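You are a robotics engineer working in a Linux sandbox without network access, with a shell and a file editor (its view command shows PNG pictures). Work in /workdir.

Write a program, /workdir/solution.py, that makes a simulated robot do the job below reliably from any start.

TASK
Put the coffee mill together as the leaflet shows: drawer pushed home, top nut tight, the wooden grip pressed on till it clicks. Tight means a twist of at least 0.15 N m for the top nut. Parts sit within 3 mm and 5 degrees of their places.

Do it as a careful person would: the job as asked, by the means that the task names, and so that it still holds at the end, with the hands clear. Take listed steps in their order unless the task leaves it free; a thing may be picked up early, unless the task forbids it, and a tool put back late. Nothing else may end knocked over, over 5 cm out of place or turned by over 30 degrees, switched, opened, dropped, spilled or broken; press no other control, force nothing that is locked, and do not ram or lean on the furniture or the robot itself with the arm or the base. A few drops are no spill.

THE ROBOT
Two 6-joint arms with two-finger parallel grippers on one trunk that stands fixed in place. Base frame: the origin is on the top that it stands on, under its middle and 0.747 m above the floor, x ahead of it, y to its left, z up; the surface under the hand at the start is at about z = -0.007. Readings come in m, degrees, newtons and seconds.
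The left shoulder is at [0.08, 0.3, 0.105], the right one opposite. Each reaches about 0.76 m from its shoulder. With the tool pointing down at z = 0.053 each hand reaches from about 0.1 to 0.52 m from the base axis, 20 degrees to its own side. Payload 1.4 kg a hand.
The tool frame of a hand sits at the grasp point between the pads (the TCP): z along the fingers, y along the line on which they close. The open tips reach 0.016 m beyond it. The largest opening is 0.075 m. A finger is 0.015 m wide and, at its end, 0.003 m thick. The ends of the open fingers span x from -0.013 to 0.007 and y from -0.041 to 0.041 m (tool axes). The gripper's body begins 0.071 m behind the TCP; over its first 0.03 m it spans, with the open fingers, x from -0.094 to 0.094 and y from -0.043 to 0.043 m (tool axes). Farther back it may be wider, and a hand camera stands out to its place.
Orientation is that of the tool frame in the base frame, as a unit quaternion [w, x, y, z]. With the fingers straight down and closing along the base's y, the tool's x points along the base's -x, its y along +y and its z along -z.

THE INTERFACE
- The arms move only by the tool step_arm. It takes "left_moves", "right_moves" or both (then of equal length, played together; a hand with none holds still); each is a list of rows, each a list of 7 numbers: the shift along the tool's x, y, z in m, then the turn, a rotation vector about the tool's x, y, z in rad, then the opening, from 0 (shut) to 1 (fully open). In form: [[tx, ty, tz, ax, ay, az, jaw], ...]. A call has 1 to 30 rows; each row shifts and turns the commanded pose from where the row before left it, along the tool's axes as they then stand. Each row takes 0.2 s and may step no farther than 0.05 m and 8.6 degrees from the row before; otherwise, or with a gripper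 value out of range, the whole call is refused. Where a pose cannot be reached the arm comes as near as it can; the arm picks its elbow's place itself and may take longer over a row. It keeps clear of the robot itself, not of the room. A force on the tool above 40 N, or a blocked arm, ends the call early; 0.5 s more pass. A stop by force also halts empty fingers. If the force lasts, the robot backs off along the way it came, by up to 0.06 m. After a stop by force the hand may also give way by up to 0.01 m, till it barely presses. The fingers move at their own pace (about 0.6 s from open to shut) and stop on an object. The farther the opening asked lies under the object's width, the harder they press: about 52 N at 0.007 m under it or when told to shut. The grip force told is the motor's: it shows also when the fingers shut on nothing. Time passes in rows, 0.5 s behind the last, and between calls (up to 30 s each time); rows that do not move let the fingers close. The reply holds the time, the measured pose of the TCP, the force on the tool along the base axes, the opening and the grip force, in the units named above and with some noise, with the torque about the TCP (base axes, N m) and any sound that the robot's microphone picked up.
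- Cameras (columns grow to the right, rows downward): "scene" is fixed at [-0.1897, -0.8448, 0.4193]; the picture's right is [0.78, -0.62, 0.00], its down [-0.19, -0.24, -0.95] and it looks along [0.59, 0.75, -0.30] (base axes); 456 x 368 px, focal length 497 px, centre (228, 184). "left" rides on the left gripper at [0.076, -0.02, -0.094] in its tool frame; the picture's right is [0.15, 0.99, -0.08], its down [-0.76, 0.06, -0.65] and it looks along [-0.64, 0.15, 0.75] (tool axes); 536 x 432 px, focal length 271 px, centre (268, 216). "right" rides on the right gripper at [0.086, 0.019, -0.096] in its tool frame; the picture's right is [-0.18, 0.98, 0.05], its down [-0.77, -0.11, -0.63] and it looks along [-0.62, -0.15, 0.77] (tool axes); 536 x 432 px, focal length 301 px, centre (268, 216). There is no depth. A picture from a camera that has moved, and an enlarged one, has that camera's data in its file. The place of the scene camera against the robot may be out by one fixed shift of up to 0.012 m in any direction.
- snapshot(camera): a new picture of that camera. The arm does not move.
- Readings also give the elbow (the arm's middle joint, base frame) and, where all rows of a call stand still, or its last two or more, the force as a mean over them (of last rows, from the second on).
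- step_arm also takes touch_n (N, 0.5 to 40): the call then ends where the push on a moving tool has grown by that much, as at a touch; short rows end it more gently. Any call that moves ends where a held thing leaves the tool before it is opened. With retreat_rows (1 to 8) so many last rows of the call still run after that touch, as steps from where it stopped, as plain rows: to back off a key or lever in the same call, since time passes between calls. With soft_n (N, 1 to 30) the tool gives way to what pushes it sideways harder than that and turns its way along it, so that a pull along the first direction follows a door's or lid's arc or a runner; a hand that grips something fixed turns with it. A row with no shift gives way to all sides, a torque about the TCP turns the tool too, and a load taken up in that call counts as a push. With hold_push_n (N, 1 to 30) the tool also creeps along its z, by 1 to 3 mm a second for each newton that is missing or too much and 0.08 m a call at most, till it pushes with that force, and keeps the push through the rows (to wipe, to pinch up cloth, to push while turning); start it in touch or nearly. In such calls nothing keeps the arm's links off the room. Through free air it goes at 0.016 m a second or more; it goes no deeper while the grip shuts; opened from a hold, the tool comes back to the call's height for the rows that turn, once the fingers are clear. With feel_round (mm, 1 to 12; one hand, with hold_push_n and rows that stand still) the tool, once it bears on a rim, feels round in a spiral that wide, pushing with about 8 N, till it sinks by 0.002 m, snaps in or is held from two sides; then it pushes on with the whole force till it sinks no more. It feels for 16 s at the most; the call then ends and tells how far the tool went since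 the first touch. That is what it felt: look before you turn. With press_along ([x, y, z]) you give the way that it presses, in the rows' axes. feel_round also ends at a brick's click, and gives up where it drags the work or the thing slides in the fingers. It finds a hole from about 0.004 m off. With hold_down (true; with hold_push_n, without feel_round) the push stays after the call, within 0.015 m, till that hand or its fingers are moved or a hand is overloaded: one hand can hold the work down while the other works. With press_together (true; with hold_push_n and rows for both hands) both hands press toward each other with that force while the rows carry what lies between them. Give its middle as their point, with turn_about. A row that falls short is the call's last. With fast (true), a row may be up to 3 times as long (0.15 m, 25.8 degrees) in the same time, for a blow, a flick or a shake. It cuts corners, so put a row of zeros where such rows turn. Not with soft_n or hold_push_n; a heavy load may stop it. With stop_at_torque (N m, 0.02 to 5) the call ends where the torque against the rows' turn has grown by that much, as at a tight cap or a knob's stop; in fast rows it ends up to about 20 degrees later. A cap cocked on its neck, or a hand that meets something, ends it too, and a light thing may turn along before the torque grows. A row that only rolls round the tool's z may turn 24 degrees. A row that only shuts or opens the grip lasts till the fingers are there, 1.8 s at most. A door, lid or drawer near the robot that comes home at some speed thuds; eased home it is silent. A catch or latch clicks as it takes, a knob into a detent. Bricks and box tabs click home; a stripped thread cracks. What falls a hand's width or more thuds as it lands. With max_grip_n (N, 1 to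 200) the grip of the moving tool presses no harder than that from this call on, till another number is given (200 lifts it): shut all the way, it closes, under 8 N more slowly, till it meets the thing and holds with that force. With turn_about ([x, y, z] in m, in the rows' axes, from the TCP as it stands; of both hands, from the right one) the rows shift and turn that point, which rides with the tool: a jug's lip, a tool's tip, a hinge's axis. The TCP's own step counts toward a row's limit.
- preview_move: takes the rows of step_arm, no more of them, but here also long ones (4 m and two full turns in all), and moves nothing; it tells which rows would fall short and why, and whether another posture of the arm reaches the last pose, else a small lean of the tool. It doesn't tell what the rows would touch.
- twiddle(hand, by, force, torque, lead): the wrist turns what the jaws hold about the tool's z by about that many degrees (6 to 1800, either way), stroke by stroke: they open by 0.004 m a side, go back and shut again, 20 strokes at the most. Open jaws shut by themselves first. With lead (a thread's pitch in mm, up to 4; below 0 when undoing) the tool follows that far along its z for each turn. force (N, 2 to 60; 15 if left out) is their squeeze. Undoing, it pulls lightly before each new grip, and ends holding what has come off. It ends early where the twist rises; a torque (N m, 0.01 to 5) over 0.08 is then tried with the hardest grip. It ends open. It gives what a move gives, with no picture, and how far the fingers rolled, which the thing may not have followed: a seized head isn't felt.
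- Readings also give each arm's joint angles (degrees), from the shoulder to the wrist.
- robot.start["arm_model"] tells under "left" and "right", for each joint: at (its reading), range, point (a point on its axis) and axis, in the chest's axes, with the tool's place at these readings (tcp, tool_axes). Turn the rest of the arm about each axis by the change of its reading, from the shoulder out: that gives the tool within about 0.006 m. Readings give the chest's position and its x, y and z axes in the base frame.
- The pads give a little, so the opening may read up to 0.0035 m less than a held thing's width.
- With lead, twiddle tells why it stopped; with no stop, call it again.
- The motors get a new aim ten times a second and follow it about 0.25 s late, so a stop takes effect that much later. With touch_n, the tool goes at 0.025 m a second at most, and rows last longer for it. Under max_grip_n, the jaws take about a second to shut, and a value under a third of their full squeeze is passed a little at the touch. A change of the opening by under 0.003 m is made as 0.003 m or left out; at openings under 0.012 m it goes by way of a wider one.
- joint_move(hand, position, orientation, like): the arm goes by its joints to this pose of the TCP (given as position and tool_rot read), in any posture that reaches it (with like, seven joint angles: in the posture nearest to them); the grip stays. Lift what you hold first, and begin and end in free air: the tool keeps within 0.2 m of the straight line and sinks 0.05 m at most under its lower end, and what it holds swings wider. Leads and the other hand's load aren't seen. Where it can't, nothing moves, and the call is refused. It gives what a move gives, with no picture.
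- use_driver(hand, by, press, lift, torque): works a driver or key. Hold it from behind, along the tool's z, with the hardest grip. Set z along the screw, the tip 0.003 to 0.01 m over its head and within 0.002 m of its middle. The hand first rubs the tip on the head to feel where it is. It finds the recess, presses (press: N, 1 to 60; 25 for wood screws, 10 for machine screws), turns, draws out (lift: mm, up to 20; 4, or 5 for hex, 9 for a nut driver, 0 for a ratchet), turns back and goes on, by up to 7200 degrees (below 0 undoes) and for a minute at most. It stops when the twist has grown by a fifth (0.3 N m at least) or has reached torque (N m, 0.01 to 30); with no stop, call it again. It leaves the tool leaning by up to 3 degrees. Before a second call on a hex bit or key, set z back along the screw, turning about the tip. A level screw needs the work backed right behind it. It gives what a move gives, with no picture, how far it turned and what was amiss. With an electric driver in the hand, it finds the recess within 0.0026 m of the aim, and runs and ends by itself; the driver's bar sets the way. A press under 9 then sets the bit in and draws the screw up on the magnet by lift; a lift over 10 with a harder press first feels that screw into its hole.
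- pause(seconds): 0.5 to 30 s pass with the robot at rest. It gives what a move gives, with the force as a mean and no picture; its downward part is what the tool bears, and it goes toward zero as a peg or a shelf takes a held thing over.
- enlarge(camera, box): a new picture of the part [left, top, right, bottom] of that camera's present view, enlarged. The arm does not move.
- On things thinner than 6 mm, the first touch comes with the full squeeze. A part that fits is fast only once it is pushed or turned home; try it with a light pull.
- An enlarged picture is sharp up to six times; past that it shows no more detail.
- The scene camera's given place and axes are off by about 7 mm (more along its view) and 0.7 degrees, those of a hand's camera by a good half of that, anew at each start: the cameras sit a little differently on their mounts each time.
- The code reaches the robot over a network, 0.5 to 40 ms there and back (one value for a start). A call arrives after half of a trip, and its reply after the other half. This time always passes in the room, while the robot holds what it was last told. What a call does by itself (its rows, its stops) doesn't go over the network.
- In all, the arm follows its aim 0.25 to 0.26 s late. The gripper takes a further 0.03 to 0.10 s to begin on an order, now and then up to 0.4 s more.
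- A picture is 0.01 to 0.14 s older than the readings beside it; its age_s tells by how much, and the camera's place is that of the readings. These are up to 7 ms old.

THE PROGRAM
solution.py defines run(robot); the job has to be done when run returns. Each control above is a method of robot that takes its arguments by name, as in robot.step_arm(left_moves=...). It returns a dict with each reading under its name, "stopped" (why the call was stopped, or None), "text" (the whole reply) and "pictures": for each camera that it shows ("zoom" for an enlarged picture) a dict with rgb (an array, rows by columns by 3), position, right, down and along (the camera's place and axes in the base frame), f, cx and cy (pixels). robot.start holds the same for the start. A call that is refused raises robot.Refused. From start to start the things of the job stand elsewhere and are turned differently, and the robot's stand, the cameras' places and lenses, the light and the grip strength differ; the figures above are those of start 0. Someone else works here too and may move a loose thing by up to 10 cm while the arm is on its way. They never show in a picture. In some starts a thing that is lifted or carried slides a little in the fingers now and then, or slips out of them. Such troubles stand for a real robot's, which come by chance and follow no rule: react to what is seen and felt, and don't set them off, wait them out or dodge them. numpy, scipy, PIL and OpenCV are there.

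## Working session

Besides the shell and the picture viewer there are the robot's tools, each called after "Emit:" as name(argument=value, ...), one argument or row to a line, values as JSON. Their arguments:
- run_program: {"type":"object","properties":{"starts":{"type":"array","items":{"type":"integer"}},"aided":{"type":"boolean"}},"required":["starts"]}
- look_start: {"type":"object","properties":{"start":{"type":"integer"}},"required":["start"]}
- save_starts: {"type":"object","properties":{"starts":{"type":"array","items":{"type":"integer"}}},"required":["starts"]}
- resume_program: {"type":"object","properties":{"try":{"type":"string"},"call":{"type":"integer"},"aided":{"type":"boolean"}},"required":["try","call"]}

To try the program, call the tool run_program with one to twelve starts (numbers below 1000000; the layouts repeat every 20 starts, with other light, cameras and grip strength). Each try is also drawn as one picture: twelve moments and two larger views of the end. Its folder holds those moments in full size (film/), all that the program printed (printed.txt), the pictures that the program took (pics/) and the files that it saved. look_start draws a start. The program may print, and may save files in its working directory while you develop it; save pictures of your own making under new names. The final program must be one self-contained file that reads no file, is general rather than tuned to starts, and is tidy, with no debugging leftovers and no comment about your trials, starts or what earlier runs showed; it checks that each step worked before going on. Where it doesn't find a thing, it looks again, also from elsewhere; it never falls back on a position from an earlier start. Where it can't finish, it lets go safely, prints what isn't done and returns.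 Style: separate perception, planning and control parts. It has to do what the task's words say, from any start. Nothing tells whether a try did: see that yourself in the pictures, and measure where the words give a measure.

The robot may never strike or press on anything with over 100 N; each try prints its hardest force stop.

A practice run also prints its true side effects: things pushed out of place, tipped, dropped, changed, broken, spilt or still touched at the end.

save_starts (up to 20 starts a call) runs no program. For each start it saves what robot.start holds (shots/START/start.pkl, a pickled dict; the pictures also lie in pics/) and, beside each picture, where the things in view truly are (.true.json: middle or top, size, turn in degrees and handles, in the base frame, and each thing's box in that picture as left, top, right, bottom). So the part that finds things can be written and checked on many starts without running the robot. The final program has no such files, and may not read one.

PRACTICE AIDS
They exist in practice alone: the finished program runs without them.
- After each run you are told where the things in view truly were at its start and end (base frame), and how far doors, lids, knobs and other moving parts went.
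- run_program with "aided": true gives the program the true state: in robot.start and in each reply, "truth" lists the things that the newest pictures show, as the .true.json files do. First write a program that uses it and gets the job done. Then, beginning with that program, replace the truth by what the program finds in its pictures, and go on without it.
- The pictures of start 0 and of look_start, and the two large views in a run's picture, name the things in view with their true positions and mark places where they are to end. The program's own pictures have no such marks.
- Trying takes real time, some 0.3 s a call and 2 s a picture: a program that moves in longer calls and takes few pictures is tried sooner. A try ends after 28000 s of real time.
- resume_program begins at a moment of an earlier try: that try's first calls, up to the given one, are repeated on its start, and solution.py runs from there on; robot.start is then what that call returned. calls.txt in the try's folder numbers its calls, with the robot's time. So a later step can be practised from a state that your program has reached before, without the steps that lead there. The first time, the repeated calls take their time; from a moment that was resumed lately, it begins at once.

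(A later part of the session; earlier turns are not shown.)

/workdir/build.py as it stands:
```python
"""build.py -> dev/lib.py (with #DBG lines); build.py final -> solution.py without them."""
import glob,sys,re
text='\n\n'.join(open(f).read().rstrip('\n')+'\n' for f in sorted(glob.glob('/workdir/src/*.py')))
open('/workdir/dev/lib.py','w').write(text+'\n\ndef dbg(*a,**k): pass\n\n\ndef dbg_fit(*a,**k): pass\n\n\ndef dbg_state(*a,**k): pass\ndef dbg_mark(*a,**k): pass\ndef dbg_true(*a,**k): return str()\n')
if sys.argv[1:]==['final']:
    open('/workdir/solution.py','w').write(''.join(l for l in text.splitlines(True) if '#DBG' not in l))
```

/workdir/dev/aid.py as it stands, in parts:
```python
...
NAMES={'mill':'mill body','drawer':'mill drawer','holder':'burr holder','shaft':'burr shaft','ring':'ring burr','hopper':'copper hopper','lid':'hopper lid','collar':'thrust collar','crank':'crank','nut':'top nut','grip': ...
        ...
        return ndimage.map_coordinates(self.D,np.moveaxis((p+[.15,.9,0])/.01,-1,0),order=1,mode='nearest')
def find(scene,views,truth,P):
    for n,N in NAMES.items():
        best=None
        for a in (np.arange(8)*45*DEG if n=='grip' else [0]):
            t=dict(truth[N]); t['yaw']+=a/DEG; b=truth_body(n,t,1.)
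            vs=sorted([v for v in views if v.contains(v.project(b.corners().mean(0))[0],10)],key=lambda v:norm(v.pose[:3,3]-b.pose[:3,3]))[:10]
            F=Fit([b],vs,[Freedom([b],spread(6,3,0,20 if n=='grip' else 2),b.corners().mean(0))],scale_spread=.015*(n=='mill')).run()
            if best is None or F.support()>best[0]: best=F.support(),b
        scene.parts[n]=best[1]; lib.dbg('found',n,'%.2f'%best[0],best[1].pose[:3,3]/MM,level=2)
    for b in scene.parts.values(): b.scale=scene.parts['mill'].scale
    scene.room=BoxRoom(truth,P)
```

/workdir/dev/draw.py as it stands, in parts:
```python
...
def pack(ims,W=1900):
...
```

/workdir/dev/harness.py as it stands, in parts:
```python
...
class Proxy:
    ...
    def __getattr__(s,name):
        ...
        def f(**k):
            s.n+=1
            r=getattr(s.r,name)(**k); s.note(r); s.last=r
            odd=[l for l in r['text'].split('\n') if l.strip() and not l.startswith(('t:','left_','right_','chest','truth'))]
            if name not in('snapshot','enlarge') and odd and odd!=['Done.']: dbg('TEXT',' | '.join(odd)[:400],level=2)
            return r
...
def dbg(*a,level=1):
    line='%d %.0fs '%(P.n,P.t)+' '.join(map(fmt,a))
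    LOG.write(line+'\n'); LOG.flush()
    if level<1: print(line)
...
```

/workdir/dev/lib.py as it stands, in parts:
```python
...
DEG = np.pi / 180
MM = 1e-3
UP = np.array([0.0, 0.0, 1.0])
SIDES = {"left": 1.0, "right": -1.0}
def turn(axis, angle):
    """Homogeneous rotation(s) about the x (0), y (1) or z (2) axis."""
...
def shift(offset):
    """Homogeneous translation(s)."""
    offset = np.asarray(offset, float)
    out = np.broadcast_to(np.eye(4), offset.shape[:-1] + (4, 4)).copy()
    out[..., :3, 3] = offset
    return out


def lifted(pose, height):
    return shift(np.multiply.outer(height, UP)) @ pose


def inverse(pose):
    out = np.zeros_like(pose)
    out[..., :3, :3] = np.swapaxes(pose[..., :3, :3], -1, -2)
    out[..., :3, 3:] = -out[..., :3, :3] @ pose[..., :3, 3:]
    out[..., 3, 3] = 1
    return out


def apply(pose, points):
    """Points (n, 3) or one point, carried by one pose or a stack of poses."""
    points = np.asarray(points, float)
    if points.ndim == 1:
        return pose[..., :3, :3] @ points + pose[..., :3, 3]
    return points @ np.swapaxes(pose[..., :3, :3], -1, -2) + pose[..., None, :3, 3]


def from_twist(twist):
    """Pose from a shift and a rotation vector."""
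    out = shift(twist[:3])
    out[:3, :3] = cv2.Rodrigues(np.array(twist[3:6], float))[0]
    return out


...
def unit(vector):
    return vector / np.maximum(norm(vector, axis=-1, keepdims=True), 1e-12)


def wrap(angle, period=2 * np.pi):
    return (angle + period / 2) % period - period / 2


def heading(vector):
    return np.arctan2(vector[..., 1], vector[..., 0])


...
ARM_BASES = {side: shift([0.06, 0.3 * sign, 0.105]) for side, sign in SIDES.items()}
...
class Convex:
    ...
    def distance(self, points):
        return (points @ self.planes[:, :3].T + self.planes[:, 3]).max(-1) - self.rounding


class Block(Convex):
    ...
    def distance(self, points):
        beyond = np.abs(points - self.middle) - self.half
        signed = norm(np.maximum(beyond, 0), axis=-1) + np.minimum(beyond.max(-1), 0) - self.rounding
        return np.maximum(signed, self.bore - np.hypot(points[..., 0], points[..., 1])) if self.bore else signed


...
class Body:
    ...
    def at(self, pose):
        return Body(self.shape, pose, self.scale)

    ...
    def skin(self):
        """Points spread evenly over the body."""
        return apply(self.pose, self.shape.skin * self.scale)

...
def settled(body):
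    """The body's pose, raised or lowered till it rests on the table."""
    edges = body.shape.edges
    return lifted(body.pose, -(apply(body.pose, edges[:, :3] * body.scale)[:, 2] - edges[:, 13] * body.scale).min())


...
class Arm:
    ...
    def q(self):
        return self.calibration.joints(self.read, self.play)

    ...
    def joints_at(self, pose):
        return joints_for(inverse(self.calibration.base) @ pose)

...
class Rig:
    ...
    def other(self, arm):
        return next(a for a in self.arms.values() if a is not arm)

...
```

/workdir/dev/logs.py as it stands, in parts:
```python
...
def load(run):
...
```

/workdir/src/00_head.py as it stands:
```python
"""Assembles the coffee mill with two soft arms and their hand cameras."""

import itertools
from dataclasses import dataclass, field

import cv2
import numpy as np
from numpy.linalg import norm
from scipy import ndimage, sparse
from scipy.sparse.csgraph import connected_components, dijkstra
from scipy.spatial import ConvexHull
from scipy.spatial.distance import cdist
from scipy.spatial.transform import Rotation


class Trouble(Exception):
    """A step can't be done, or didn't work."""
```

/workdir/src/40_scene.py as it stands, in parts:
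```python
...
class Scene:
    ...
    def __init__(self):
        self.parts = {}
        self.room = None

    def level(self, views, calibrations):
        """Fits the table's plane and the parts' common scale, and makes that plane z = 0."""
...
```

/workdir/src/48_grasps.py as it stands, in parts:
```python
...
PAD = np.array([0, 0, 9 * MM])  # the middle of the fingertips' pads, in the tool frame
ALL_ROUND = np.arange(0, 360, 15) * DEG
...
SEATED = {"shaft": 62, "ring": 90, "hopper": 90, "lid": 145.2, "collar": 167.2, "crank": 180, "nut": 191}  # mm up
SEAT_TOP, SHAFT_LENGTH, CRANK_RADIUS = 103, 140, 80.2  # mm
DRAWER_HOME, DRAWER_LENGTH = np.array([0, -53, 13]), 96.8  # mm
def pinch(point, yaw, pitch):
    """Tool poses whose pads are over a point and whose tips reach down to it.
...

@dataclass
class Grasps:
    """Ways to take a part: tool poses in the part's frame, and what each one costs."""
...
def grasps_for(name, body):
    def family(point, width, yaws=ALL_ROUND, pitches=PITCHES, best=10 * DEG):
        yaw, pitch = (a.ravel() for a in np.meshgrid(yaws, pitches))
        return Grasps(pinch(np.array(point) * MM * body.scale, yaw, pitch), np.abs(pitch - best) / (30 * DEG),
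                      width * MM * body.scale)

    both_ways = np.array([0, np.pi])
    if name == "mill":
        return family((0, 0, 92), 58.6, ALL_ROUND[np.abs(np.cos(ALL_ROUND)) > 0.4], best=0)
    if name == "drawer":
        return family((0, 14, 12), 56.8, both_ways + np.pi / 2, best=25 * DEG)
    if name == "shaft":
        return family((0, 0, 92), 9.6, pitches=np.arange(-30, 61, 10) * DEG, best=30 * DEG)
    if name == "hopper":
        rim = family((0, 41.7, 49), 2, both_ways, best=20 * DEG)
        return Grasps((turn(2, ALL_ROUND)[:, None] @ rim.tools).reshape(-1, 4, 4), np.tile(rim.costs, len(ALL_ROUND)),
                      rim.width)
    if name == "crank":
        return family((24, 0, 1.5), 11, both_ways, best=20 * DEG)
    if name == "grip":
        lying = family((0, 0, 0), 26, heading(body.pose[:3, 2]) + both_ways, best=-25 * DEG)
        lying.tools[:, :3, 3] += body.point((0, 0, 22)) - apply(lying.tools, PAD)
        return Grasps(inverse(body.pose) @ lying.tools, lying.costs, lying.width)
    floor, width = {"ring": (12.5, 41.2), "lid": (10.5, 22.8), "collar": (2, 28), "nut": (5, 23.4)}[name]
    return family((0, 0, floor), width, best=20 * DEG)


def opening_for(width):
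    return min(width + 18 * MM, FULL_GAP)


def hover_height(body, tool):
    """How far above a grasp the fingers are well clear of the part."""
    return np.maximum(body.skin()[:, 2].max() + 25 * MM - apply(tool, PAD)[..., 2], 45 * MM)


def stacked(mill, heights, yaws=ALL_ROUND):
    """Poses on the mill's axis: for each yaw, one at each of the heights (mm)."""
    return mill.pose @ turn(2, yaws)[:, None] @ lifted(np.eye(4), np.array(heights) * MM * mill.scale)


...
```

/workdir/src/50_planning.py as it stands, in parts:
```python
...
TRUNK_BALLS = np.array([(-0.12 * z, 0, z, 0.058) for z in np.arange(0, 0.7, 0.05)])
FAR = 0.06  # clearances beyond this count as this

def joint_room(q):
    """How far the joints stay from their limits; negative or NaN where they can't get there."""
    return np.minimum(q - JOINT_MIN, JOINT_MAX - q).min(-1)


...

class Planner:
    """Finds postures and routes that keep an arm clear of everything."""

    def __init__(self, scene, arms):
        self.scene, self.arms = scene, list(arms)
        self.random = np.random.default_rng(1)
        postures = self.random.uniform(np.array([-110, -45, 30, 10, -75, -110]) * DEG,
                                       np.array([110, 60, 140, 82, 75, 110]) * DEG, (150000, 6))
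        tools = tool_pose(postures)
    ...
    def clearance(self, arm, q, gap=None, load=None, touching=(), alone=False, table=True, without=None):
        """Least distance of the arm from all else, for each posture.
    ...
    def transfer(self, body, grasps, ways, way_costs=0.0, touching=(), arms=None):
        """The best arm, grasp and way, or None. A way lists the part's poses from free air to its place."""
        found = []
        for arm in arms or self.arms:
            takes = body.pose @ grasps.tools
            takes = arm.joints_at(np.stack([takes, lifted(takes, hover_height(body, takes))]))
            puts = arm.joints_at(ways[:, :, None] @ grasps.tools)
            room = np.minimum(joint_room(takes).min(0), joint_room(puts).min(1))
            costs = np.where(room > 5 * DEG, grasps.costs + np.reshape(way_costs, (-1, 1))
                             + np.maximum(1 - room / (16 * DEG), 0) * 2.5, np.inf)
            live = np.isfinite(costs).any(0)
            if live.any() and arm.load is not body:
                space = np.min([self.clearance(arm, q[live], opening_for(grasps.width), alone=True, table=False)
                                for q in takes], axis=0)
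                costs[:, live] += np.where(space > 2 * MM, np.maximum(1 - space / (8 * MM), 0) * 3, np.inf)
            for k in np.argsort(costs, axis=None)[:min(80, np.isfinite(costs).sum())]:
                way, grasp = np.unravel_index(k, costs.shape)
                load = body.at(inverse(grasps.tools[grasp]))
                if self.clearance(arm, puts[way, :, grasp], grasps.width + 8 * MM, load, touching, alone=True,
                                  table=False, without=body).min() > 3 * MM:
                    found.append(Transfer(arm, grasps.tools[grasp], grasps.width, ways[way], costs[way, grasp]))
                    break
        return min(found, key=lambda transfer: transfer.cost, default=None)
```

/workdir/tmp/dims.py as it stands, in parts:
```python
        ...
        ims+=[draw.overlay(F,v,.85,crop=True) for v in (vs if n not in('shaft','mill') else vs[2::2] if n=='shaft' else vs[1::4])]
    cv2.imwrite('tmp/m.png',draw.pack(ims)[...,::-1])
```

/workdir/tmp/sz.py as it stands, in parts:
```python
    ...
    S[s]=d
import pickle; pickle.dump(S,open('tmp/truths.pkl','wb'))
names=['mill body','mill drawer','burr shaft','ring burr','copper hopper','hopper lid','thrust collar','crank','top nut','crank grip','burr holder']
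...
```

```bash
cd /workdir && sed -i "s/'chest','truth'))\]/'chest','truth','left joints allow','right joints allow'))]/" dev/harness.py && python3 - <<'E'
import re
p='/workdir/src/48_grasps.py'; s=open(p).read()
s=s.replace('return family((0, 14, 12), 56.8, both_ways + np.pi / 2, best=25 * DEG)','return family((0, 8, 14), 56.8, both_ways + np.pi / 2, best=30 * DEG)')
s=s.replace('rim = family((0, 41.7, 49), 2, both_ways, best=20 * DEG)','rim = family((0, 41.7, 48), 2, both_ways, np.arange(30, 51, 5) * DEG, best=35 * DEG)')
s=s.replace('"ring": (12.5, 41.2)','"ring": (14, 41.2)')
s=s.replace('''@dataclass
class Transfer:''','''def drawer_pose(mill, out, up=0.0):
    """The drawer's pose when it is pulled out and raised by so much (mm)."""
    out, up = np.broadcast_arrays(out, up)
    return mill.pose @ shift((DRAWER_HOME + np.stack([0 * out, -out, up], -1)) * MM * mill.scale)


def ways_for(name, parts):
    """The ways by which a part can come to its place on the mill, and what each one costs."""
    mill = parts["mill"]
    over_shaft = SEATED["shaft"] + SHAFT_LENGTH + 10
    if name == "drawer":
        outs = np.array([40, 45, 50, 55])
        return np.array([drawer_pose(mill, [112, 112, out], [45, 1.5, 1.5]) for out in outs]), (outs - 40) / 5
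    if name == "shaft":
        return stacked(mill, [SEAT_TOP + 14, SEATED[name]], np.arange(6) * 60 * DEG), 0.0
    if name == "ring":
        ways = np.repeat(stacked(mill, [over_shaft + 8, 170, 140, 110, SEATED[name]], np.array([0, np.pi])), 2, 0)
        for way, base in zip(ways, itertools.cycle(ARM_BASES.values())):
            tilt = from_twist(np.r_[0, 0, 0, 25 * DEG * unit(np.cross(mill.pose[:3, 3] - base[:3, 3], UP))])
            for pose in way[:2]:
                middle = apply(pose, [0, 0, 7 * MM])
                pose[:] = shift(middle) @ tilt @ shift(-middle) @ pose
        return ways, 0.0
    return stacked(mill, [over_shaft, SEATED[name]]), 0.0


@dataclass
class Transfer:''')
open(p,'w').write(s)
p='/workdir/src/50_planning.py'; s=open(p).read()
s+='''
    def site(self):
        """The transfer that stands the mill where both arms reach it and its drawer has room."""
        parts = self.scene.parts
        mill = parts["mill"]
        x, y, yaw = (a.ravel() for a in np.meshgrid(np.arange(0.22, 0.42, 0.02), np.arange(-0.14, 0.15, 0.02), ALL_ROUND))
        sites = shift(np.c_[x, y, 0 * x]) @ turn(2, yaw)
        loose = np.vstack([body.skin()[::2] for body in parts.values() if body not in self.scene.stack])
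        local = apply(inverse(sites), loose)[..., :2] / MM
        around = norm(np.maximum(np.abs(local) - 64, 0), axis=-1).min(1)
        lane = norm(np.maximum(np.abs(local - [0, -125]) - [45, 65], 0), axis=-1).min(1)
        reach = np.max([norm(sites[:, :2, 3] - base[:2, 3], axis=1) for base in ARM_BASES.values()], axis=0)
        edge = self.scene.room.distance(apply(sites, mill.shape.skin)).min(1) / MM
        costs = (np.maximum(reach - 0.39, 0) / 0.025 + np.maximum(45 - around, 0) / 15 + np.maximum(25 - lane, 0) / 15
                 + np.maximum(50 - edge, 0) / 15 + norm(sites[:, :2, 3] - mill.pose[:2, 3], axis=1) / 0.3)
        costs[(around < 12) | (lane < 2) | (edge < 15)] = np.inf
        best, stands = None, mill.pose
        for k in np.argsort(costs)[:60]:
            if costs[k] >= (np.inf if best is None else best.cost - 0.7):
                break
            move = self.transfer(mill, grasps_for("mill", mill), lifted(sites[k], np.array([[0.03, 0]])))
            mill.pose = sites[k]
            drawer = move and self.fitting("drawer")
            mill.pose = stands
            dbg("site", x[k], y[k], yaw[k] / DEG, costs[k], move and move.cost, drawer and drawer.cost, level=2)  #DBG
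            if drawer:
                move.cost += costs[k] + drawer.cost
                best = move if best is None or move.cost < best.cost else best
        return best

    def fitting(self, name):
        """The transfer that brings a part to its place on the mill, or None."""
        body = self.scene.parts[name]
        return self.transfer(body, grasps_for(name, body), *ways_for(name, self.scene.parts), touching=self.scene.stack)
'''
open(p,'w').write(s)
p='/workdir/src/40_scene.py'; s=open(p).read()
s=s.replace("        self.room = None\n","        self.room = None\n        self.stack = []  # the mill and the parts that are on it\n")
open(p,'w').write(s)
E
python3 build.py; cat > tmp/p2.py <<'E'
from logs import *
import sys
class A(Arm):
    def __init__(s,side,cal):
        s.side=side; s.calibration=cal; s.read=np.array([0,-20,100,75,0,0])*DEG; s.play=np.zeros(6); s.gap=.075; s.load=None
lib.dbg=lambda *a,level=1:print(*[('%.2f'%x if isinstance(x,float) else x) for x in a]) if level<int(sys.argv[1]) else 0
for s in map(int,sys.argv[2:]):
    S,V,cal,truth,P=pickle.load(open(f'tmp/scene_{s}.pkl','rb')); S.stack=[S.parts['mill']]
    arms=[A(h,cal[h]) for h in SIDES]; pl=Planner(S,arms); t=time.time()
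    m=pl.site(); print(s,'site',time.time()-t)
    def show(n,m):
        if m is None: print('  ',n,'NONE'); return
        T=m.stations[-1]@m.grasp; b=S.parts[n]
        print('  ',n,m.arm.side,'cost %.1f'%m.cost,m.stations[-1][:3,3],'yaw %.0f'%(heading(m.stations[-1][:3,0])/DEG),'pitch %.0f'%(np.arcsin(-T[2,0])/DEG),(m.arm.joints_at(b.pose@m.grasp)/DEG).round(),(m.arm.joints_at(T)/DEG).round(),'%.1fs'%(time.time()-t))
        b.pose=m.stations[-1]
        if b not in S.stack: S.stack.append(b)
    show('mill',m)
    for n in 'drawer shaft ring hopper lid collar crank nut'.split():
        t=time.time(); show(n,pl.fitting(n))
E
./py tmp/p2.py 3 6; ./py tmp/p2.py 1 8 13 16 1 9
```

```text
site 0.38 -0.04 75.00 5.17 None None
site 0.38 -0.06 105.00 5.35 None None
site 0.40 -0.04 75.00 5.37 None None
site 0.40 -0.04 90.00 5.41 None None
site 0.40 -0.06 105.00 5.91 None None
site 0.38 -0.06 120.00 5.97 None None
site 0.40 -0.06 90.00 6.32 None None
site 0.38 -0.04 345.00 6.54 None None
site 0.40 -0.04 270.00 6.74 None None
site 0.40 -0.04 60.00 6.83 None None
6 site 0.34734678268432617
   mill NONE
   drawer NONE
   shaft right cost 0.0 [ 0.4  -0.05  0.06] yaw -16 pitch 30 [25. 16. 91. 54. 24. 49.] [34. 16. 79. 56. -6. -9.] 0.0s
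   ring right cost 2.4 [ 0.4  -0.05  0.09] yaw 104 pitch -30 [ 63.  10. 128.  44.  29. -88.] [ 52.  26.  85.  66.  29. -98.] 0.2s
   hopper left cost 0.9 [ 0.4  -0.05  0.09] yaw 89 pitch 45 [  4.   8. 114.  53.  45.  83.] [-52.  18.  87.  31.  -4.  -5.] 0.1s
   lid NONE
   collar right cost 0.3 [ 0.4  -0.05  0.17] yaw -31 pitch 30 [ 57.  -0. 131.  51.  29.  92.] [36. 17. 75. 59.  3.  6.] 0.1s
   crank right cost 0.3 [ 0.4  -0.05  0.18] yaw -136 pitch 30 [ -4.   1. 131.  26. -20. -39.] [ 33.  12.  78.  61.  -6. -10.] 0.0s
   nut right cost 0.4 [ 0.4  -0.05  0.19] yaw -136 pitch 30 [ 44. -33. 153.  48.  26.  62.] [36. 19. 66. 66.  3.  6.] 0.1s
8 site 0.12508463859558105
   mill NONE
   drawer NONE
   shaft right cost 0.3 [ 0.25 -0.31  0.06] yaw 152 pitch 30 [ -3.   0. 111.  45.  19.  36.] [ -4. -34. 122.  63.  -3.  -5.] 0.0s
   ring NONE
   hopper right cost 0.9 [ 0.25 -0.31  0.09] yaw -178 pitch 40 [52. 38. 73. 58. 38. 71.] [ 14. -45. 133.  54.   8.  10.] 0.1s
   lid NONE
   collar right cost 0.5 [ 0.25 -0.31  0.17] yaw 17 pitch 35 [ 17.  24. 103.  55.  35.  93.] [ -5. -38. 121.  63.  -3.  -5.] 0.0s
   crank right cost 0.8 [ 0.25 -0.31  0.18] yaw -178 pitch 35 [-88.  -4. 138.  23. -26. -46.] [ -6. -42. 119.  69.  -4.  -6.] 0.0s
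   nut right cost 0.5 [ 0.25 -0.31  0.19] yaw 107 pitch 35 [-48. -30. 156.  20.   6.   7.] [ -5. -36. 114.  68.  -3.  -5.] 0.0s
13 site 1.3295435905456543
   mill NONE
   drawer right cost 1.3 [ 0.45 -0.15  0.01] yaw 22 pitch 10 [ 77.  32.  86.  56.  -9. -50.] [20. 36. 77. 67. 10. 88.] 0.0s
   shaft right cost 0.0 [ 0.42 -0.06  0.06] yaw 82 pitch 30 [ 11.   1. 110.  45. -19. -36.] [33. 17. 79. 54. -3. -4.] 0.0s
   ring right cost 2.9 [ 0.42 -0.06  0.09] yaw 22 pitch -25 [-18.  -1. 139.  52. -23.  67.] [  48.   22.   89.   60.   23. -111.] 0.1s
   hopper left cost 0.9 [ 0.42 -0.06  0.09] yaw 127 pitch 45 [-26.  15. 109.  47. -44. -75.] [-45.  20.  85.  32.  16.  16.] 0.0s
   lid NONE
   collar right cost 0.3 [ 0.42 -0.06  0.17] yaw -8 pitch 30 [ 14.  21. 109.  28.  19.  38.] [33. 18. 75. 58. -3. -4.] 0.0s
   crank right cost 1.4 [ 0.42 -0.06  0.18] yaw 37 pitch 30 [ 6. 37. 82. 56. 29. 79.] [33. 24. 63. 63. -3. -3.] 0.0s
   nut right cost 0.3 [ 0.42 -0.06  0.19] yaw 112 pitch 30 [ 35.  -2. 135.  20.  13.  25.] [35. 20. 66. 66.  6. 11.] 0.1s
16 site 2.264925718307495
   mill left cost 7.7 [ 0.22 -0.06  0.  ] yaw 0 pitch -0 [-25.  16.  93.  72.   0.  72.] [-71.  25.  80.  76.   1. 109.] 2.3s
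   drawer right cost 0.5 [ 0.22 -0.15  0.01] yaw 0 pitch 15 [ 74.  42.  69.  55.  -6. -16.] [ 43. -10. 133.  48. -12. -46.] 0.0s
   shaft left cost 0.0 [ 0.22 -0.06  0.06] yaw -60 pitch 30 [-33.  22.  83.  51.  19.  38.] [-66.   9.  88.  53.  -2.  -5.] 0.0s
   ring left cost 2.8 [ 0.22 -0.06  0.09] yaw 0 pitch -20 [-33.  44.  75.  73.  18. -59.] [-80.  20.  89.  68. -19. 101.] 0.1s
   hopper left cost 0.3 [ 0.22 -0.06  0.09] yaw 180 pitch 35 [ -5. -40. 149.  45. -23. -37.] [-70.   3. 100.  42.   3.   3.] 0.1s
   lid NONE
   collar left cost 0.3 [ 0.22 -0.06  0.17] yaw -15 pitch 30 [-48.  56.  49.  60.  27.  58.] [-66.  10.  84.  57.  -2.  -5.] 0.1s
   crank right cost 0.3 [ 0.22 -0.06  0.18] yaw -120 pitch 30 [ 18.   1. 134.  20.  12.  23.] [ 54. -17. 106.  63.  -4.  -5.] 0.0s
   nut left cost 0.3 [ 0.22 -0.06  0.19] yaw -15 pitch 30 [-54. -14. 145.  20.   4.   5.] [-66.  11.  75.  64.  -2.  -5.] 0.1s
1 site 0.8210902214050293
   mill NONE
   drawer right cost 0.0 [ 0.27 -0.09  0.01] yaw -78 pitch 30 [73. 36. 82. 52. 27. 68.] [ 49.  -3. 130.  29.  17.  34.] 0.0s
   shaft right cost 0.0 [ 0.36 -0.07  0.06] yaw 102 pitch 30 [ 22.   9. 101.  56.  27.  60.] [ 34.   8.  91.  54. -12. -20.] 0.0s
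   ring right cost 2.1 [ 0.36 -0.07  0.09] yaw 102 pitch -20 [ 70.  12. 123.  65.  -1.  -1.] [ 22.  18.  94.  66. -20. 100.] 0.2s
   hopper right cost 0.2 [ 0.36 -0.07  0.09] yaw -93 pitch 35 [57. 52. 51. 43.  3.  6.] [ 32.   1. 104.  41.   2.   4.] 0.1s
   lid NONE
   collar right cost 2.5 [ 0.36 -0.07  0.17] yaw -48 pitch 35 [117. -36. 157.  32.  23.  41.] [36.  2. 96. 48. -4. -5.] 0.1s
   crank left cost 0.7 [ 0.36 -0.07  0.18] yaw -48 pitch 35 [-66.  29.  99.  17.   3.   4.] [-51.  33.  52.  61.  -1.  -3.] 0.0s
   nut right cost 0.3 [ 0.36 -0.07  0.19] yaw 147 pitch 30 [ 48. -18. 146.  58.  29.  99.] [36.  8. 81. 62. -4. -5.] 0.1s
9 site 1.0560977458953857
   mill left cost 6.8 [0.3  0.04 0.  ] yaw 120 pitch -30 [-51.  23.  91.  65. -29.  94.] [-26.  18.  99.  67.  30. -86.] 1.1s
   drawer left cost 0.9 [0.38 0.09 0.01] yaw 120 pitch 10 [ 16.  39.  75.  60.  -8. -45.] [-33.  27.  89.  60.  -8. -62.] 0.0s
   shaft right cost 0.0 [0.3  0.04 0.06] yaw -60 pitch 30 [ 33.  -4. 112.  52.  23.  47.] [53. 15. 79. 57. -4. -6.] 0.0s
   ring right cost 3.3 [0.3  0.04 0.09] yaw -60 pitch -30 [ 11.  30. 101.  63.  27. -64.] [  70.   17.   96.   56.   27. -112.] 0.1s
   hopper right cost 0.4 [0.3  0.04 0.09] yaw 90 pitch 40 [68. 52. 51. 38. -1.  0.] [60.  4. 99. 37. -1.  0.] 0.1s
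   lid NONE
   collar left cost 0.3 [0.3  0.04 0.17] yaw -75 pitch 30 [-73.  46.  66.  52.  27.  55.] [-49.   2.  90.  60.  -9. -17.] 0.0s
   crank NONE
   nut left cost 0.3 [0.3  0.04 0.2 ] yaw -75 pitch 30 [-68.  41.  76.  40.  19.  35.] [-49.   4.  82.  67.  -9. -17.] 0.1s
```

```bash
cd /workdir && sed -i 's/"lid": (10.5, 22.8)/"lid": (12, 22.8)/' src/48_grasps.py && cat > tmp/lay.py <<'E'
from logs import *
import aid,draw
T=pickle.load(open('tmp/truths.pkl','rb')); ims=[]
K=330
for s in range(20):
    im=np.full((int(.8*K),int(1.15*K),3),255,np.uint8); px=lambda p:np.int32(np.c_[(.52-np.array(p)[...,1])*K,(.72-np.array(p)[...,0])*K])
    t=T[s]; t=t if isinstance(t,list) else list(t.values())
    inv={v:k for k,v in aid.NAMES.items()}
    for o in t:
        P=apply(shift(o['centre'])@turn(2,o['yaw']*DEG),np.array([[1,1,0],[1,-1,0],[-1,-1,0],[-1,1,0]])*o['size']/2)
        n=inv.get(o['name']); cv2.polylines(im,[px(P)],True,(0,0,0) if n else (255,100,0),1)
        if n: cv2.putText(im,n[:2],tuple(px([o['centre']])[0]+[-7,3]),0,.38,(0,0,200),1)
        if n=='mill': cv2.polylines(im,[px(P[1:3])],False,(0,180,0),3)
    for c in((0,0),(.06,.3),(.06,-.3)): cv2.circle(im,tuple(px([c])[0]),int(.055*K),(120,120,120),-1)
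    cv2.drawMarker(im,tuple(px([(.3,0)])[0]),(200,0,200),markerSize=8); cv2.putText(im,str(s),(3,15),0,.5,(0,0,0),1); im[:,-1]=0; im[-1]=0
    ims.append(im)
cv2.imwrite('tmp/m.png',draw.pack(ims,1900))
E
./py tmp/lay.py
```

```text
(no output)
```

View /workdir/tmp/m.png

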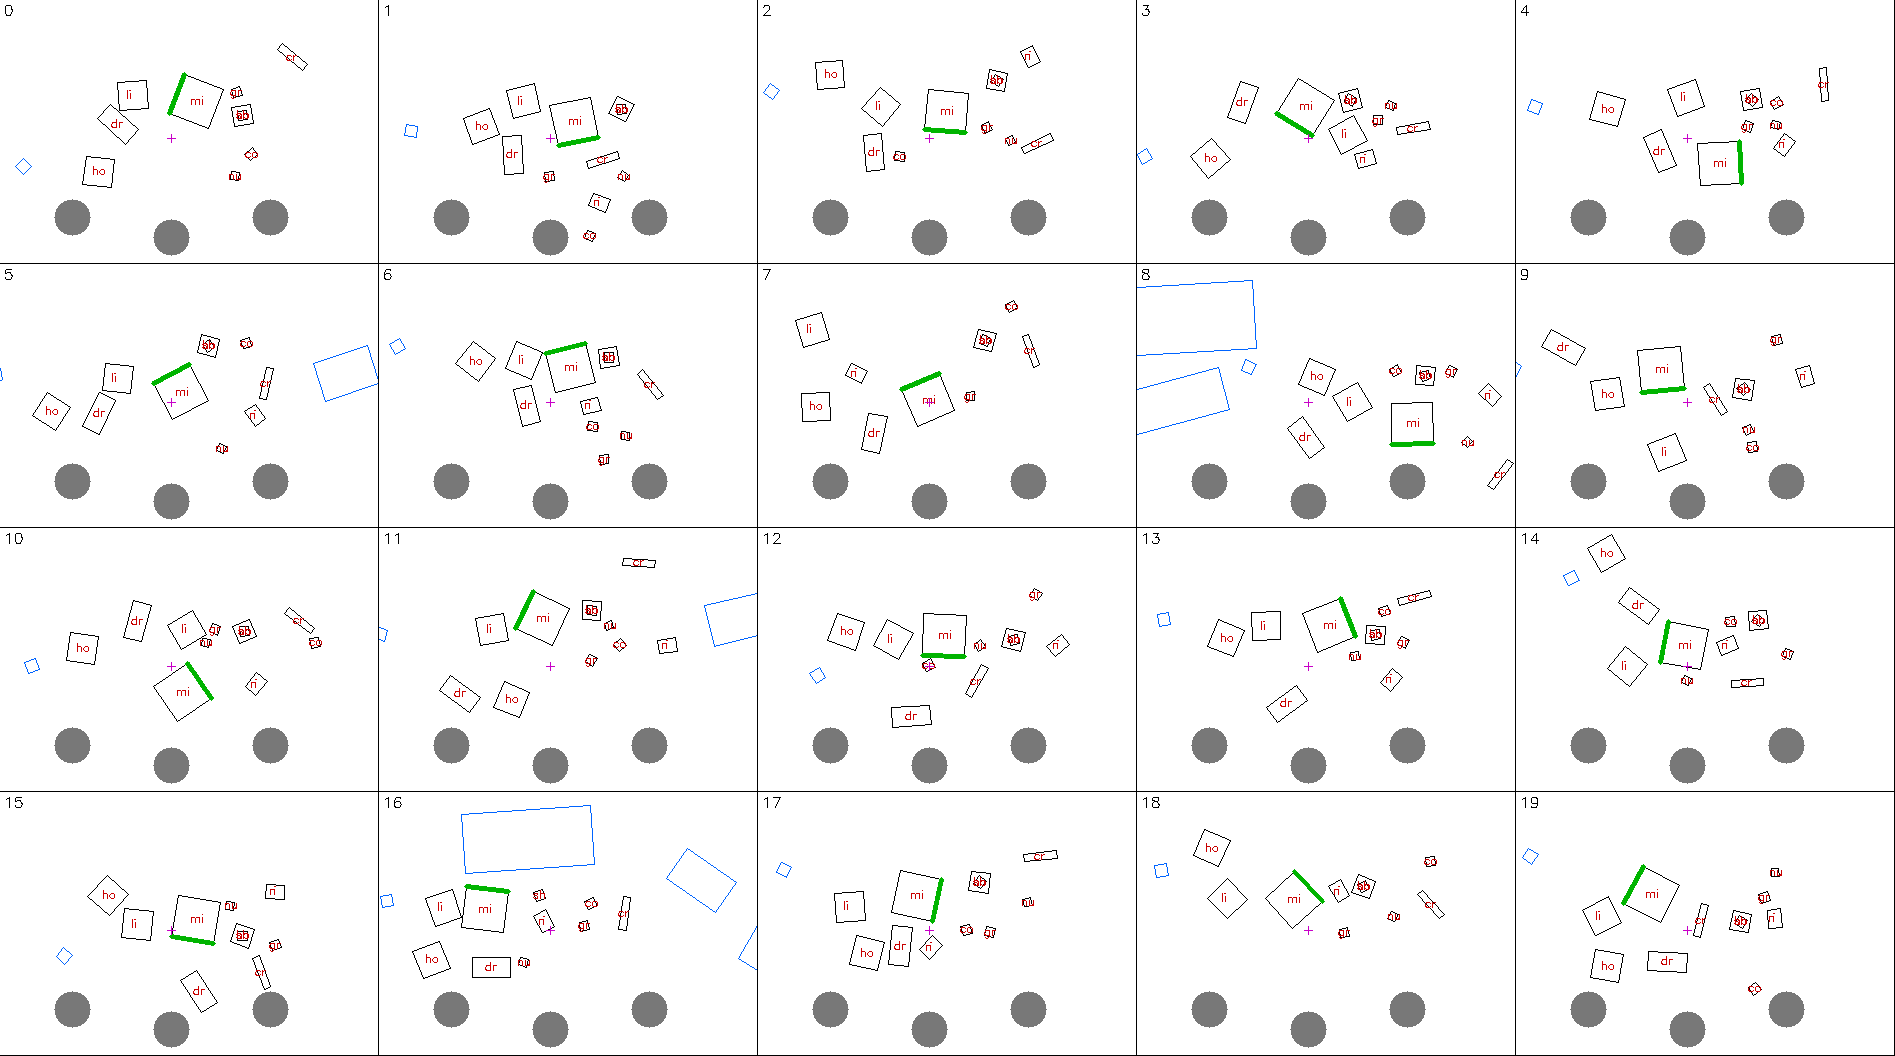

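```bash
cd /workdir && python3 - <<'E'
p='/workdir/src/48_grasps.py'; s=open(p).read()
s=s.replace('return family((24, 0, 1.5), 11, both_ways, best=20 * DEG)','return family((0, 0, 2), 21, ALL_ROUND[np.abs(np.cos(ALL_ROUND)) > 0.8], best=20 * DEG)')
s=s.replace("return np.maximum(body.skin()[:, 2].max() + 25 * MM - apply(tool, PAD)[..., 2], 45 * MM)","return np.maximum(body.skin()[:, 2].max() + 24 * MM - apply(tool, PAD)[..., 2], 30 * MM)")
open(p,'w').write(s)
p='/workdir/src/50_planning.py'; s=open(p).read()
s=s[:s.index('    def site(self):')]+'''    def fitting(self, name):
        """The transfer that brings a part to its place on the mill, or None."""
        body = self.scene.parts[name]
        return self.transfer(body, grasps_for(name, body), *ways_for(name, self.scene.parts), touching=self.scene.stack)

    def site(self):
        """Where the mill should stand, and the names of the parts that are in the way there."""
        parts, mill = self.scene.parts, self.scene.parts["mill"]
        grid = np.meshgrid(np.arange(0.24, 0.42, 0.015), np.arange(-0.12, 0.13, 0.015), 0, ALL_ROUND)
        sites = np.concatenate([[mill.pose], (shift(np.stack(grid[:3], -1)) @ turn(2, grid[3])).reshape(-1, 4, 4)])
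        reach = np.max([norm(sites[:, :2, 3] - base[:2, 3], axis=1) for base in ARM_BASES.values()], axis=0)
        costs = np.maximum(reach - 0.39, 0) / 0.025 + norm(sites[:, :2, 3] - mill.pose[:2, 3], axis=1) / 0.3
        costs[1:] += 1.2 + np.abs(wrap(heading(sites[1:, :3, 0]) - heading(mill.pose[:3, 0]))) / np.pi
        tools = (drawer_pose(mill.at(sites[:, None]), [112, 40])
                 @ pinch(np.array([0, 8, 14]) * MM, -np.pi / 2, 35 * DEG))
        room = np.fmax(*(joint_room(arm.joints_at(tools)).min(1) for arm in self.arms))
        costs += shortfall(room, 10 * DEG, 30 * DEG)
        extent = np.concatenate([apply(sites, mill.shape.skin), apply(tools[:, 0], [(0, 0, 0), (0.1, 0, -0.11)])], 1)
        trunk = norm(extent[..., :2], axis=-1) - TRUNK_FOOT
        costs += shortfall(np.minimum(self.scene.room.distance(extent), trunk).min(1), 22 * MM, 50 * MM)
        in_way = {}
        for name, body in parts.items():
            if body not in self.scene.stack:
                space = distance_from_site(sites, body.skin())
                if name in ("holder", "shaft"):
                    costs += shortfall(space, 14 * MM, 50 * MM)
                else:
                    in_way[name] = space < 16 * MM
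                    costs += np.where(in_way[name], 1.2, 0.6 * shortfall(space, 15 * MM, 40 * MM))
        best = costs.argmin()
        if not np.isfinite(costs[best]):
            raise Trouble("no place where the mill could be worked on")
        dbg("site", sites[best, :3, 3] / MM, heading(sites[best, :3, 0]) / DEG, "cost", costs[best], costs[0])  #DBG
        return sites[best], [name for name, flags in in_way.items() if flags[best]]

    def mill_move(self, site):
        """The transfer that brings the mill to its site, turned as nearly right as one grasp allows."""
        mill = self.scene.parts["mill"]
        ways = lifted((site @ turn(2, ALL_ROUND))[:, None], np.array([25 * MM, 0]))
        return self.transfer(mill, grasps_for("mill", mill), ways, 2 * np.abs(wrap(ALL_ROUND)) + 2 * (ALL_ROUND > 0))

    def aside(self, name, site):
        """The transfer that sets a part down clear of the mill's site, where it is easy to take."""
        body, mill = self.scene.parts[name], self.scene.parts["mill"]
        middle = body.skin().mean(0) * [1, 1, 0]
        radius = norm(body.skin()[:, :2] - middle[:2], axis=1).max()
        spots = np.stack(np.meshgrid(np.arange(0.14, 0.5, 0.02), np.arange(-0.44, 0.45, 0.02), 0), -1).reshape(-1, 3)
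        others = np.vstack([other.skin() for other in self.scene.parts.values() if other is not body])
        space = np.min([cdist(spots[:, :2], others[:, :2]).min(1), distance_from_site(shift(-spots) @ site, [[0, 0, 0]]),
                        self.scene.room.bare(spots)], axis=0) - radius
        reach = np.min([norm(spots[:, :2] - base[:2, 3], axis=1) for base in ARM_BASES.values()], axis=0)
        costs = 2 * shortfall(space, 20 * MM, 60 * MM) + ((reach - 0.3) / 0.09) ** 2 + norm(spots - middle, axis=1) / 0.3
        found = []
        while len(found) < 2 and np.isfinite(costs.min()):
            k = costs.argmin()
            poses = shift(spots[k]) @ turn(2, ALL_ROUND[::2]) @ shift(-middle) @ settled(body)
            follow_up = []
            for pose in poses[:1] if name in ROUND else poses:
                with supposing(mill, site), supposing(body, pose):
                    follow_up.append(getattr(self.fitting(name), "cost", 8))
            ways = lifted(poses[:, None], np.array([30 * MM, 0]))
            move = self.transfer(body, grasps_for(name, body), ways, costs[k] + np.array(follow_up))
            found += [move] if move else []
            costs[norm(spots - spots[k], axis=1) < 0.07] = np.inf
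        return min(found, key=lambda transfer: transfer.cost, default=None)
'''
s=s.replace('''class Planner:''','''def shortfall(value, least, enough):
    """A cost that is 0 where there is enough of something, 1 at the least that will do and infinite below it."""
    return np.where(value >= least, np.maximum(enough - value, 0) / (enough - least), np.inf)


def distance_from_site(sites, points):
    """How far some points are from the ground that the mill, its drawer and the hand behind that need."""
    local = apply(inverse(sites), points) / MM
    lane = np.where(local[..., 2] > 20, 155, 100)
    beyond = [np.abs(local[..., :2]) - 64, np.stack([np.abs(local[..., 0]) - 35, np.abs(local[..., 1] + lane) - lane], -1)]
    return norm(np.maximum(beyond, 0), axis=-1).min((0, 2)) * MM


@contextlib.contextmanager
def supposing(body, pose):
    """Plans as if a body were somewhere else."""
    real, body.pose = body.pose, pose
    try:
        yield
    finally:
        body.pose = real


class Planner:''')
s=s.replace("FAR = 0.06","TRUNK_FOOT = 0.06\nFAR = 0.06")
s=s.replace('''            costs = np.where(room > 5 * DEG, grasps.costs + np.reshape(way_costs, (-1, 1))
                             + np.maximum(1 - room / (16 * DEG), 0) * 2.5, np.inf)
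''','''            costs = grasps.costs + np.reshape(way_costs, (-1, 1)) + 1.8 * shortfall(room, 4 * DEG, 16 * DEG)
''').replace("costs[:, live] += np.where(space > 2 * MM, np.maximum(1 - space / (8 * MM), 0) * 3, np.inf)","costs[:, live] += 2 * shortfall(space, 2 * MM, 8 * MM)")
s=s.replace("space = np.min([self.clearance(arm, q[live], opening_for(grasps.width), alone=True, table=False)\n                                for q in takes], axis=0)","space = np.min([self.clearance(arm, q[live], opening_for(grasps.width), touching=[body], alone=True,\n                                               table=False) for q in takes], axis=0)")
s=s.replace("[:min(80, np.isfinite(costs).sum())]","[:min(200, np.isfinite(costs).sum())]")
open(p,'w').write(s)
p='/workdir/src/00_head.py'; s=open(p).read(); s=s.replace('import itertools','import contextlib\nimport itertools'); open(p,'w').write(s)
p='/workdir/src/21_shapes.py'; s=open(p).read(); s+='ROUND = ("hopper", "lid", "collar", "nut")  # parts that look the same from every side\n'; open(p,'w').write(s)
p='/workdir/dev/aid.py'; s=open(p).read(); s=s.replace("def find(","    def bare(self,p): return np.minimum(self.distance(p+[0,0,.004]),.42-abs(p[:,1]))\ndef find("); open(p,'w').write(s)
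p='/workdir/tmp/p2.py'; s=open(p).read()
s=s.replace("m=pl.site(); print(s,'site',time.time()-t)","site,way=pl.site(); print(s,'site',site[:2,3],heading(site[:3,0])/DEG,way,time.time()-t)").replace("    show('mill',m)\n","""    for n in way: t=time.time(); show(n,pl.aside(n,site)); S.stack=S.stack[:1]
    for k in range(3):
        if not np.allclose(site,S.parts['mill'].pose): t=time.time(); show('mill',pl.mill_move(site))
""").replace("print('  ',n,m.arm","(m.cost>1.5 or n=='mill' or m.stations[-1][2,3]<.02) and print('  ',n,m.arm")
open(p,'w').write(s)
E
python3 build.py; ./py tmp/p2.py 1 6 8 13 16 1 9
```

```text
6 site [0.27 0.02] 180.0 ['drawer'] 0.39199137687683105
   drawer right cost 3.8 [0.17 0.17 0.  ] yaw 135 pitch 30 [60. 32. 88. 39. 20. 41.] [80. 33. 86. 36. 16. 32.] 0.8s
   mill right cost 0.8 [0.27 0.02 0.  ] yaw 180 pitch 25 [34. 20. 86. 49. -5. -9.] [ 51.  19.  86.  66. -24. -67.] 0.0s
   drawer left cost 0.0 [0.27 0.11 0.01] yaw 180 pitch 30 [-36. -17. 141.  62.  30. 101.] [-36.  -5. 128.  38.  24.  50.] 0.0s
   ring right cost 2.6 [0.27 0.02 0.09] yaw -0 pitch -30 [ 14.   2. 137.  34. -29. 104.] [ 75.  20.  93.  67.  29. -90.] 0.2s
8 site [ 0.24 -0.01] -75.00000000000003 ['drawer'] 0.360245943069458
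   drawer left cost 6.0 [ 0.16 -0.14  0.  ] yaw 158 pitch 30 [-49.  14. 112.  56.  31.  93.] [-74.  28.  93.  34.  19.  33.] 1.2s
   mill right cost 0.4 [ 0.24 -0.01  0.  ] yaw -75 pitch 10 [ -1. -16. 123.  65.  -5. -32.] [56. 16. 91. 64.  1. 11.] 0.1s
   drawer left cost 0.7 [ 0.15 -0.04  0.01] yaw -75 pitch 10 [-79.  44.  64.  63.   7.  33.] [-72.  19. 100.  60.  -8. -86.] 0.0s
   ring right cost 1.7 [ 0.24 -0.01  0.09] yaw -75 pitch -25 [-23.  28. 102.  53.  25. -85.] [ 37.   8. 107.  62. -25.  98.] 0.2s
13 site [0.32 0.  ] -45.000000000000014 [] 0.2847919464111328
   mill right cost 0.7 [0.32 0.   0.  ] yaw -45 pitch 20 [ 32.  28.  75.  61. -12. -33.] [51. 21. 84. 62. 15. 50.] 0.0s
   drawer left cost 2.4 [ 0.25 -0.07  0.01] yaw -45 pitch 10 [-63.  -4. 131.  43.  -1. -10.] [ -59.   33.   81.   69.   -9. -104.] 0.0s
   ring right cost 2.2 [0.32 0.   0.09] yaw -45 pitch -20 [  5.  18. 116.  66.  -6.  16.] [  64.   19.   91.   66.   19. -102.] 0.2s
16 site [0.26 0.  ] -59.99999999999999 ['ring'] 0.2823195457458496
   ring right cost 1.3 [ 0.34 -0.32  0.  ] yaw 178 pitch 25 [53. 25. 98. 38. 14. 37.] [ -2.  -6. 135.  28.   6.  13.] 1.3s
   mill left cost 0.5 [0.26 0.   0.  ] yaw -60 pitch 15 [-18.  10.  98.  64. -12. -55.] [-56.  17.  89.  64.  12.  48.] 0.1s
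   drawer right cost 0.8 [ 0.17 -0.05  0.01] yaw -60 pitch 10 [ 74.  48.  58.  64.  -4. -16.] [ 63.   6. 117.  49.   4.  33.] 0.1s
   ring right cost 2.2 [0.26 0.   0.09] yaw 120 pitch -30 [-30.   6. 135.  40. -29.  92.] [  76.    8.  109.   56.   28. -105.] 0.2s
1 site [ 0.27 -0.03] -120.00000000000001 ['grip'] 0.3010411262512207Traceback (most recent call last):
  File "/workdir/tmp/p2.py", line 17, in <module>
    for n in way: t=time.time(); show(n,pl.aside(n,site)); S.stack=S.stack[:1]
                                        ~~~~~~~~^^^^^^^^
  File "/workdir/dev/lib.py", line 1256, in aside
    follow_up.append(getattr(self.fitting(name), "cost", 8))
                             ~~~~~~~~~~~~^^^^^^
  File "/workdir/dev/lib.py", line 1200, in fitting
    return self.transfer(body, grasps_for(name, body), *ways_for(name, self.scene.parts), touching=self.scene.stack)
                                                        ~~~~~~~~^^^^^^^^^^^^^^^^^^^^^^^^
  File "/workdir/dev/lib.py", line 984, in ways_for
    return stacked(mill, [over_shaft, SEATED[name]]), 0.0
                                      ~~~~~~^^^^^^
KeyError: 'grip'
```

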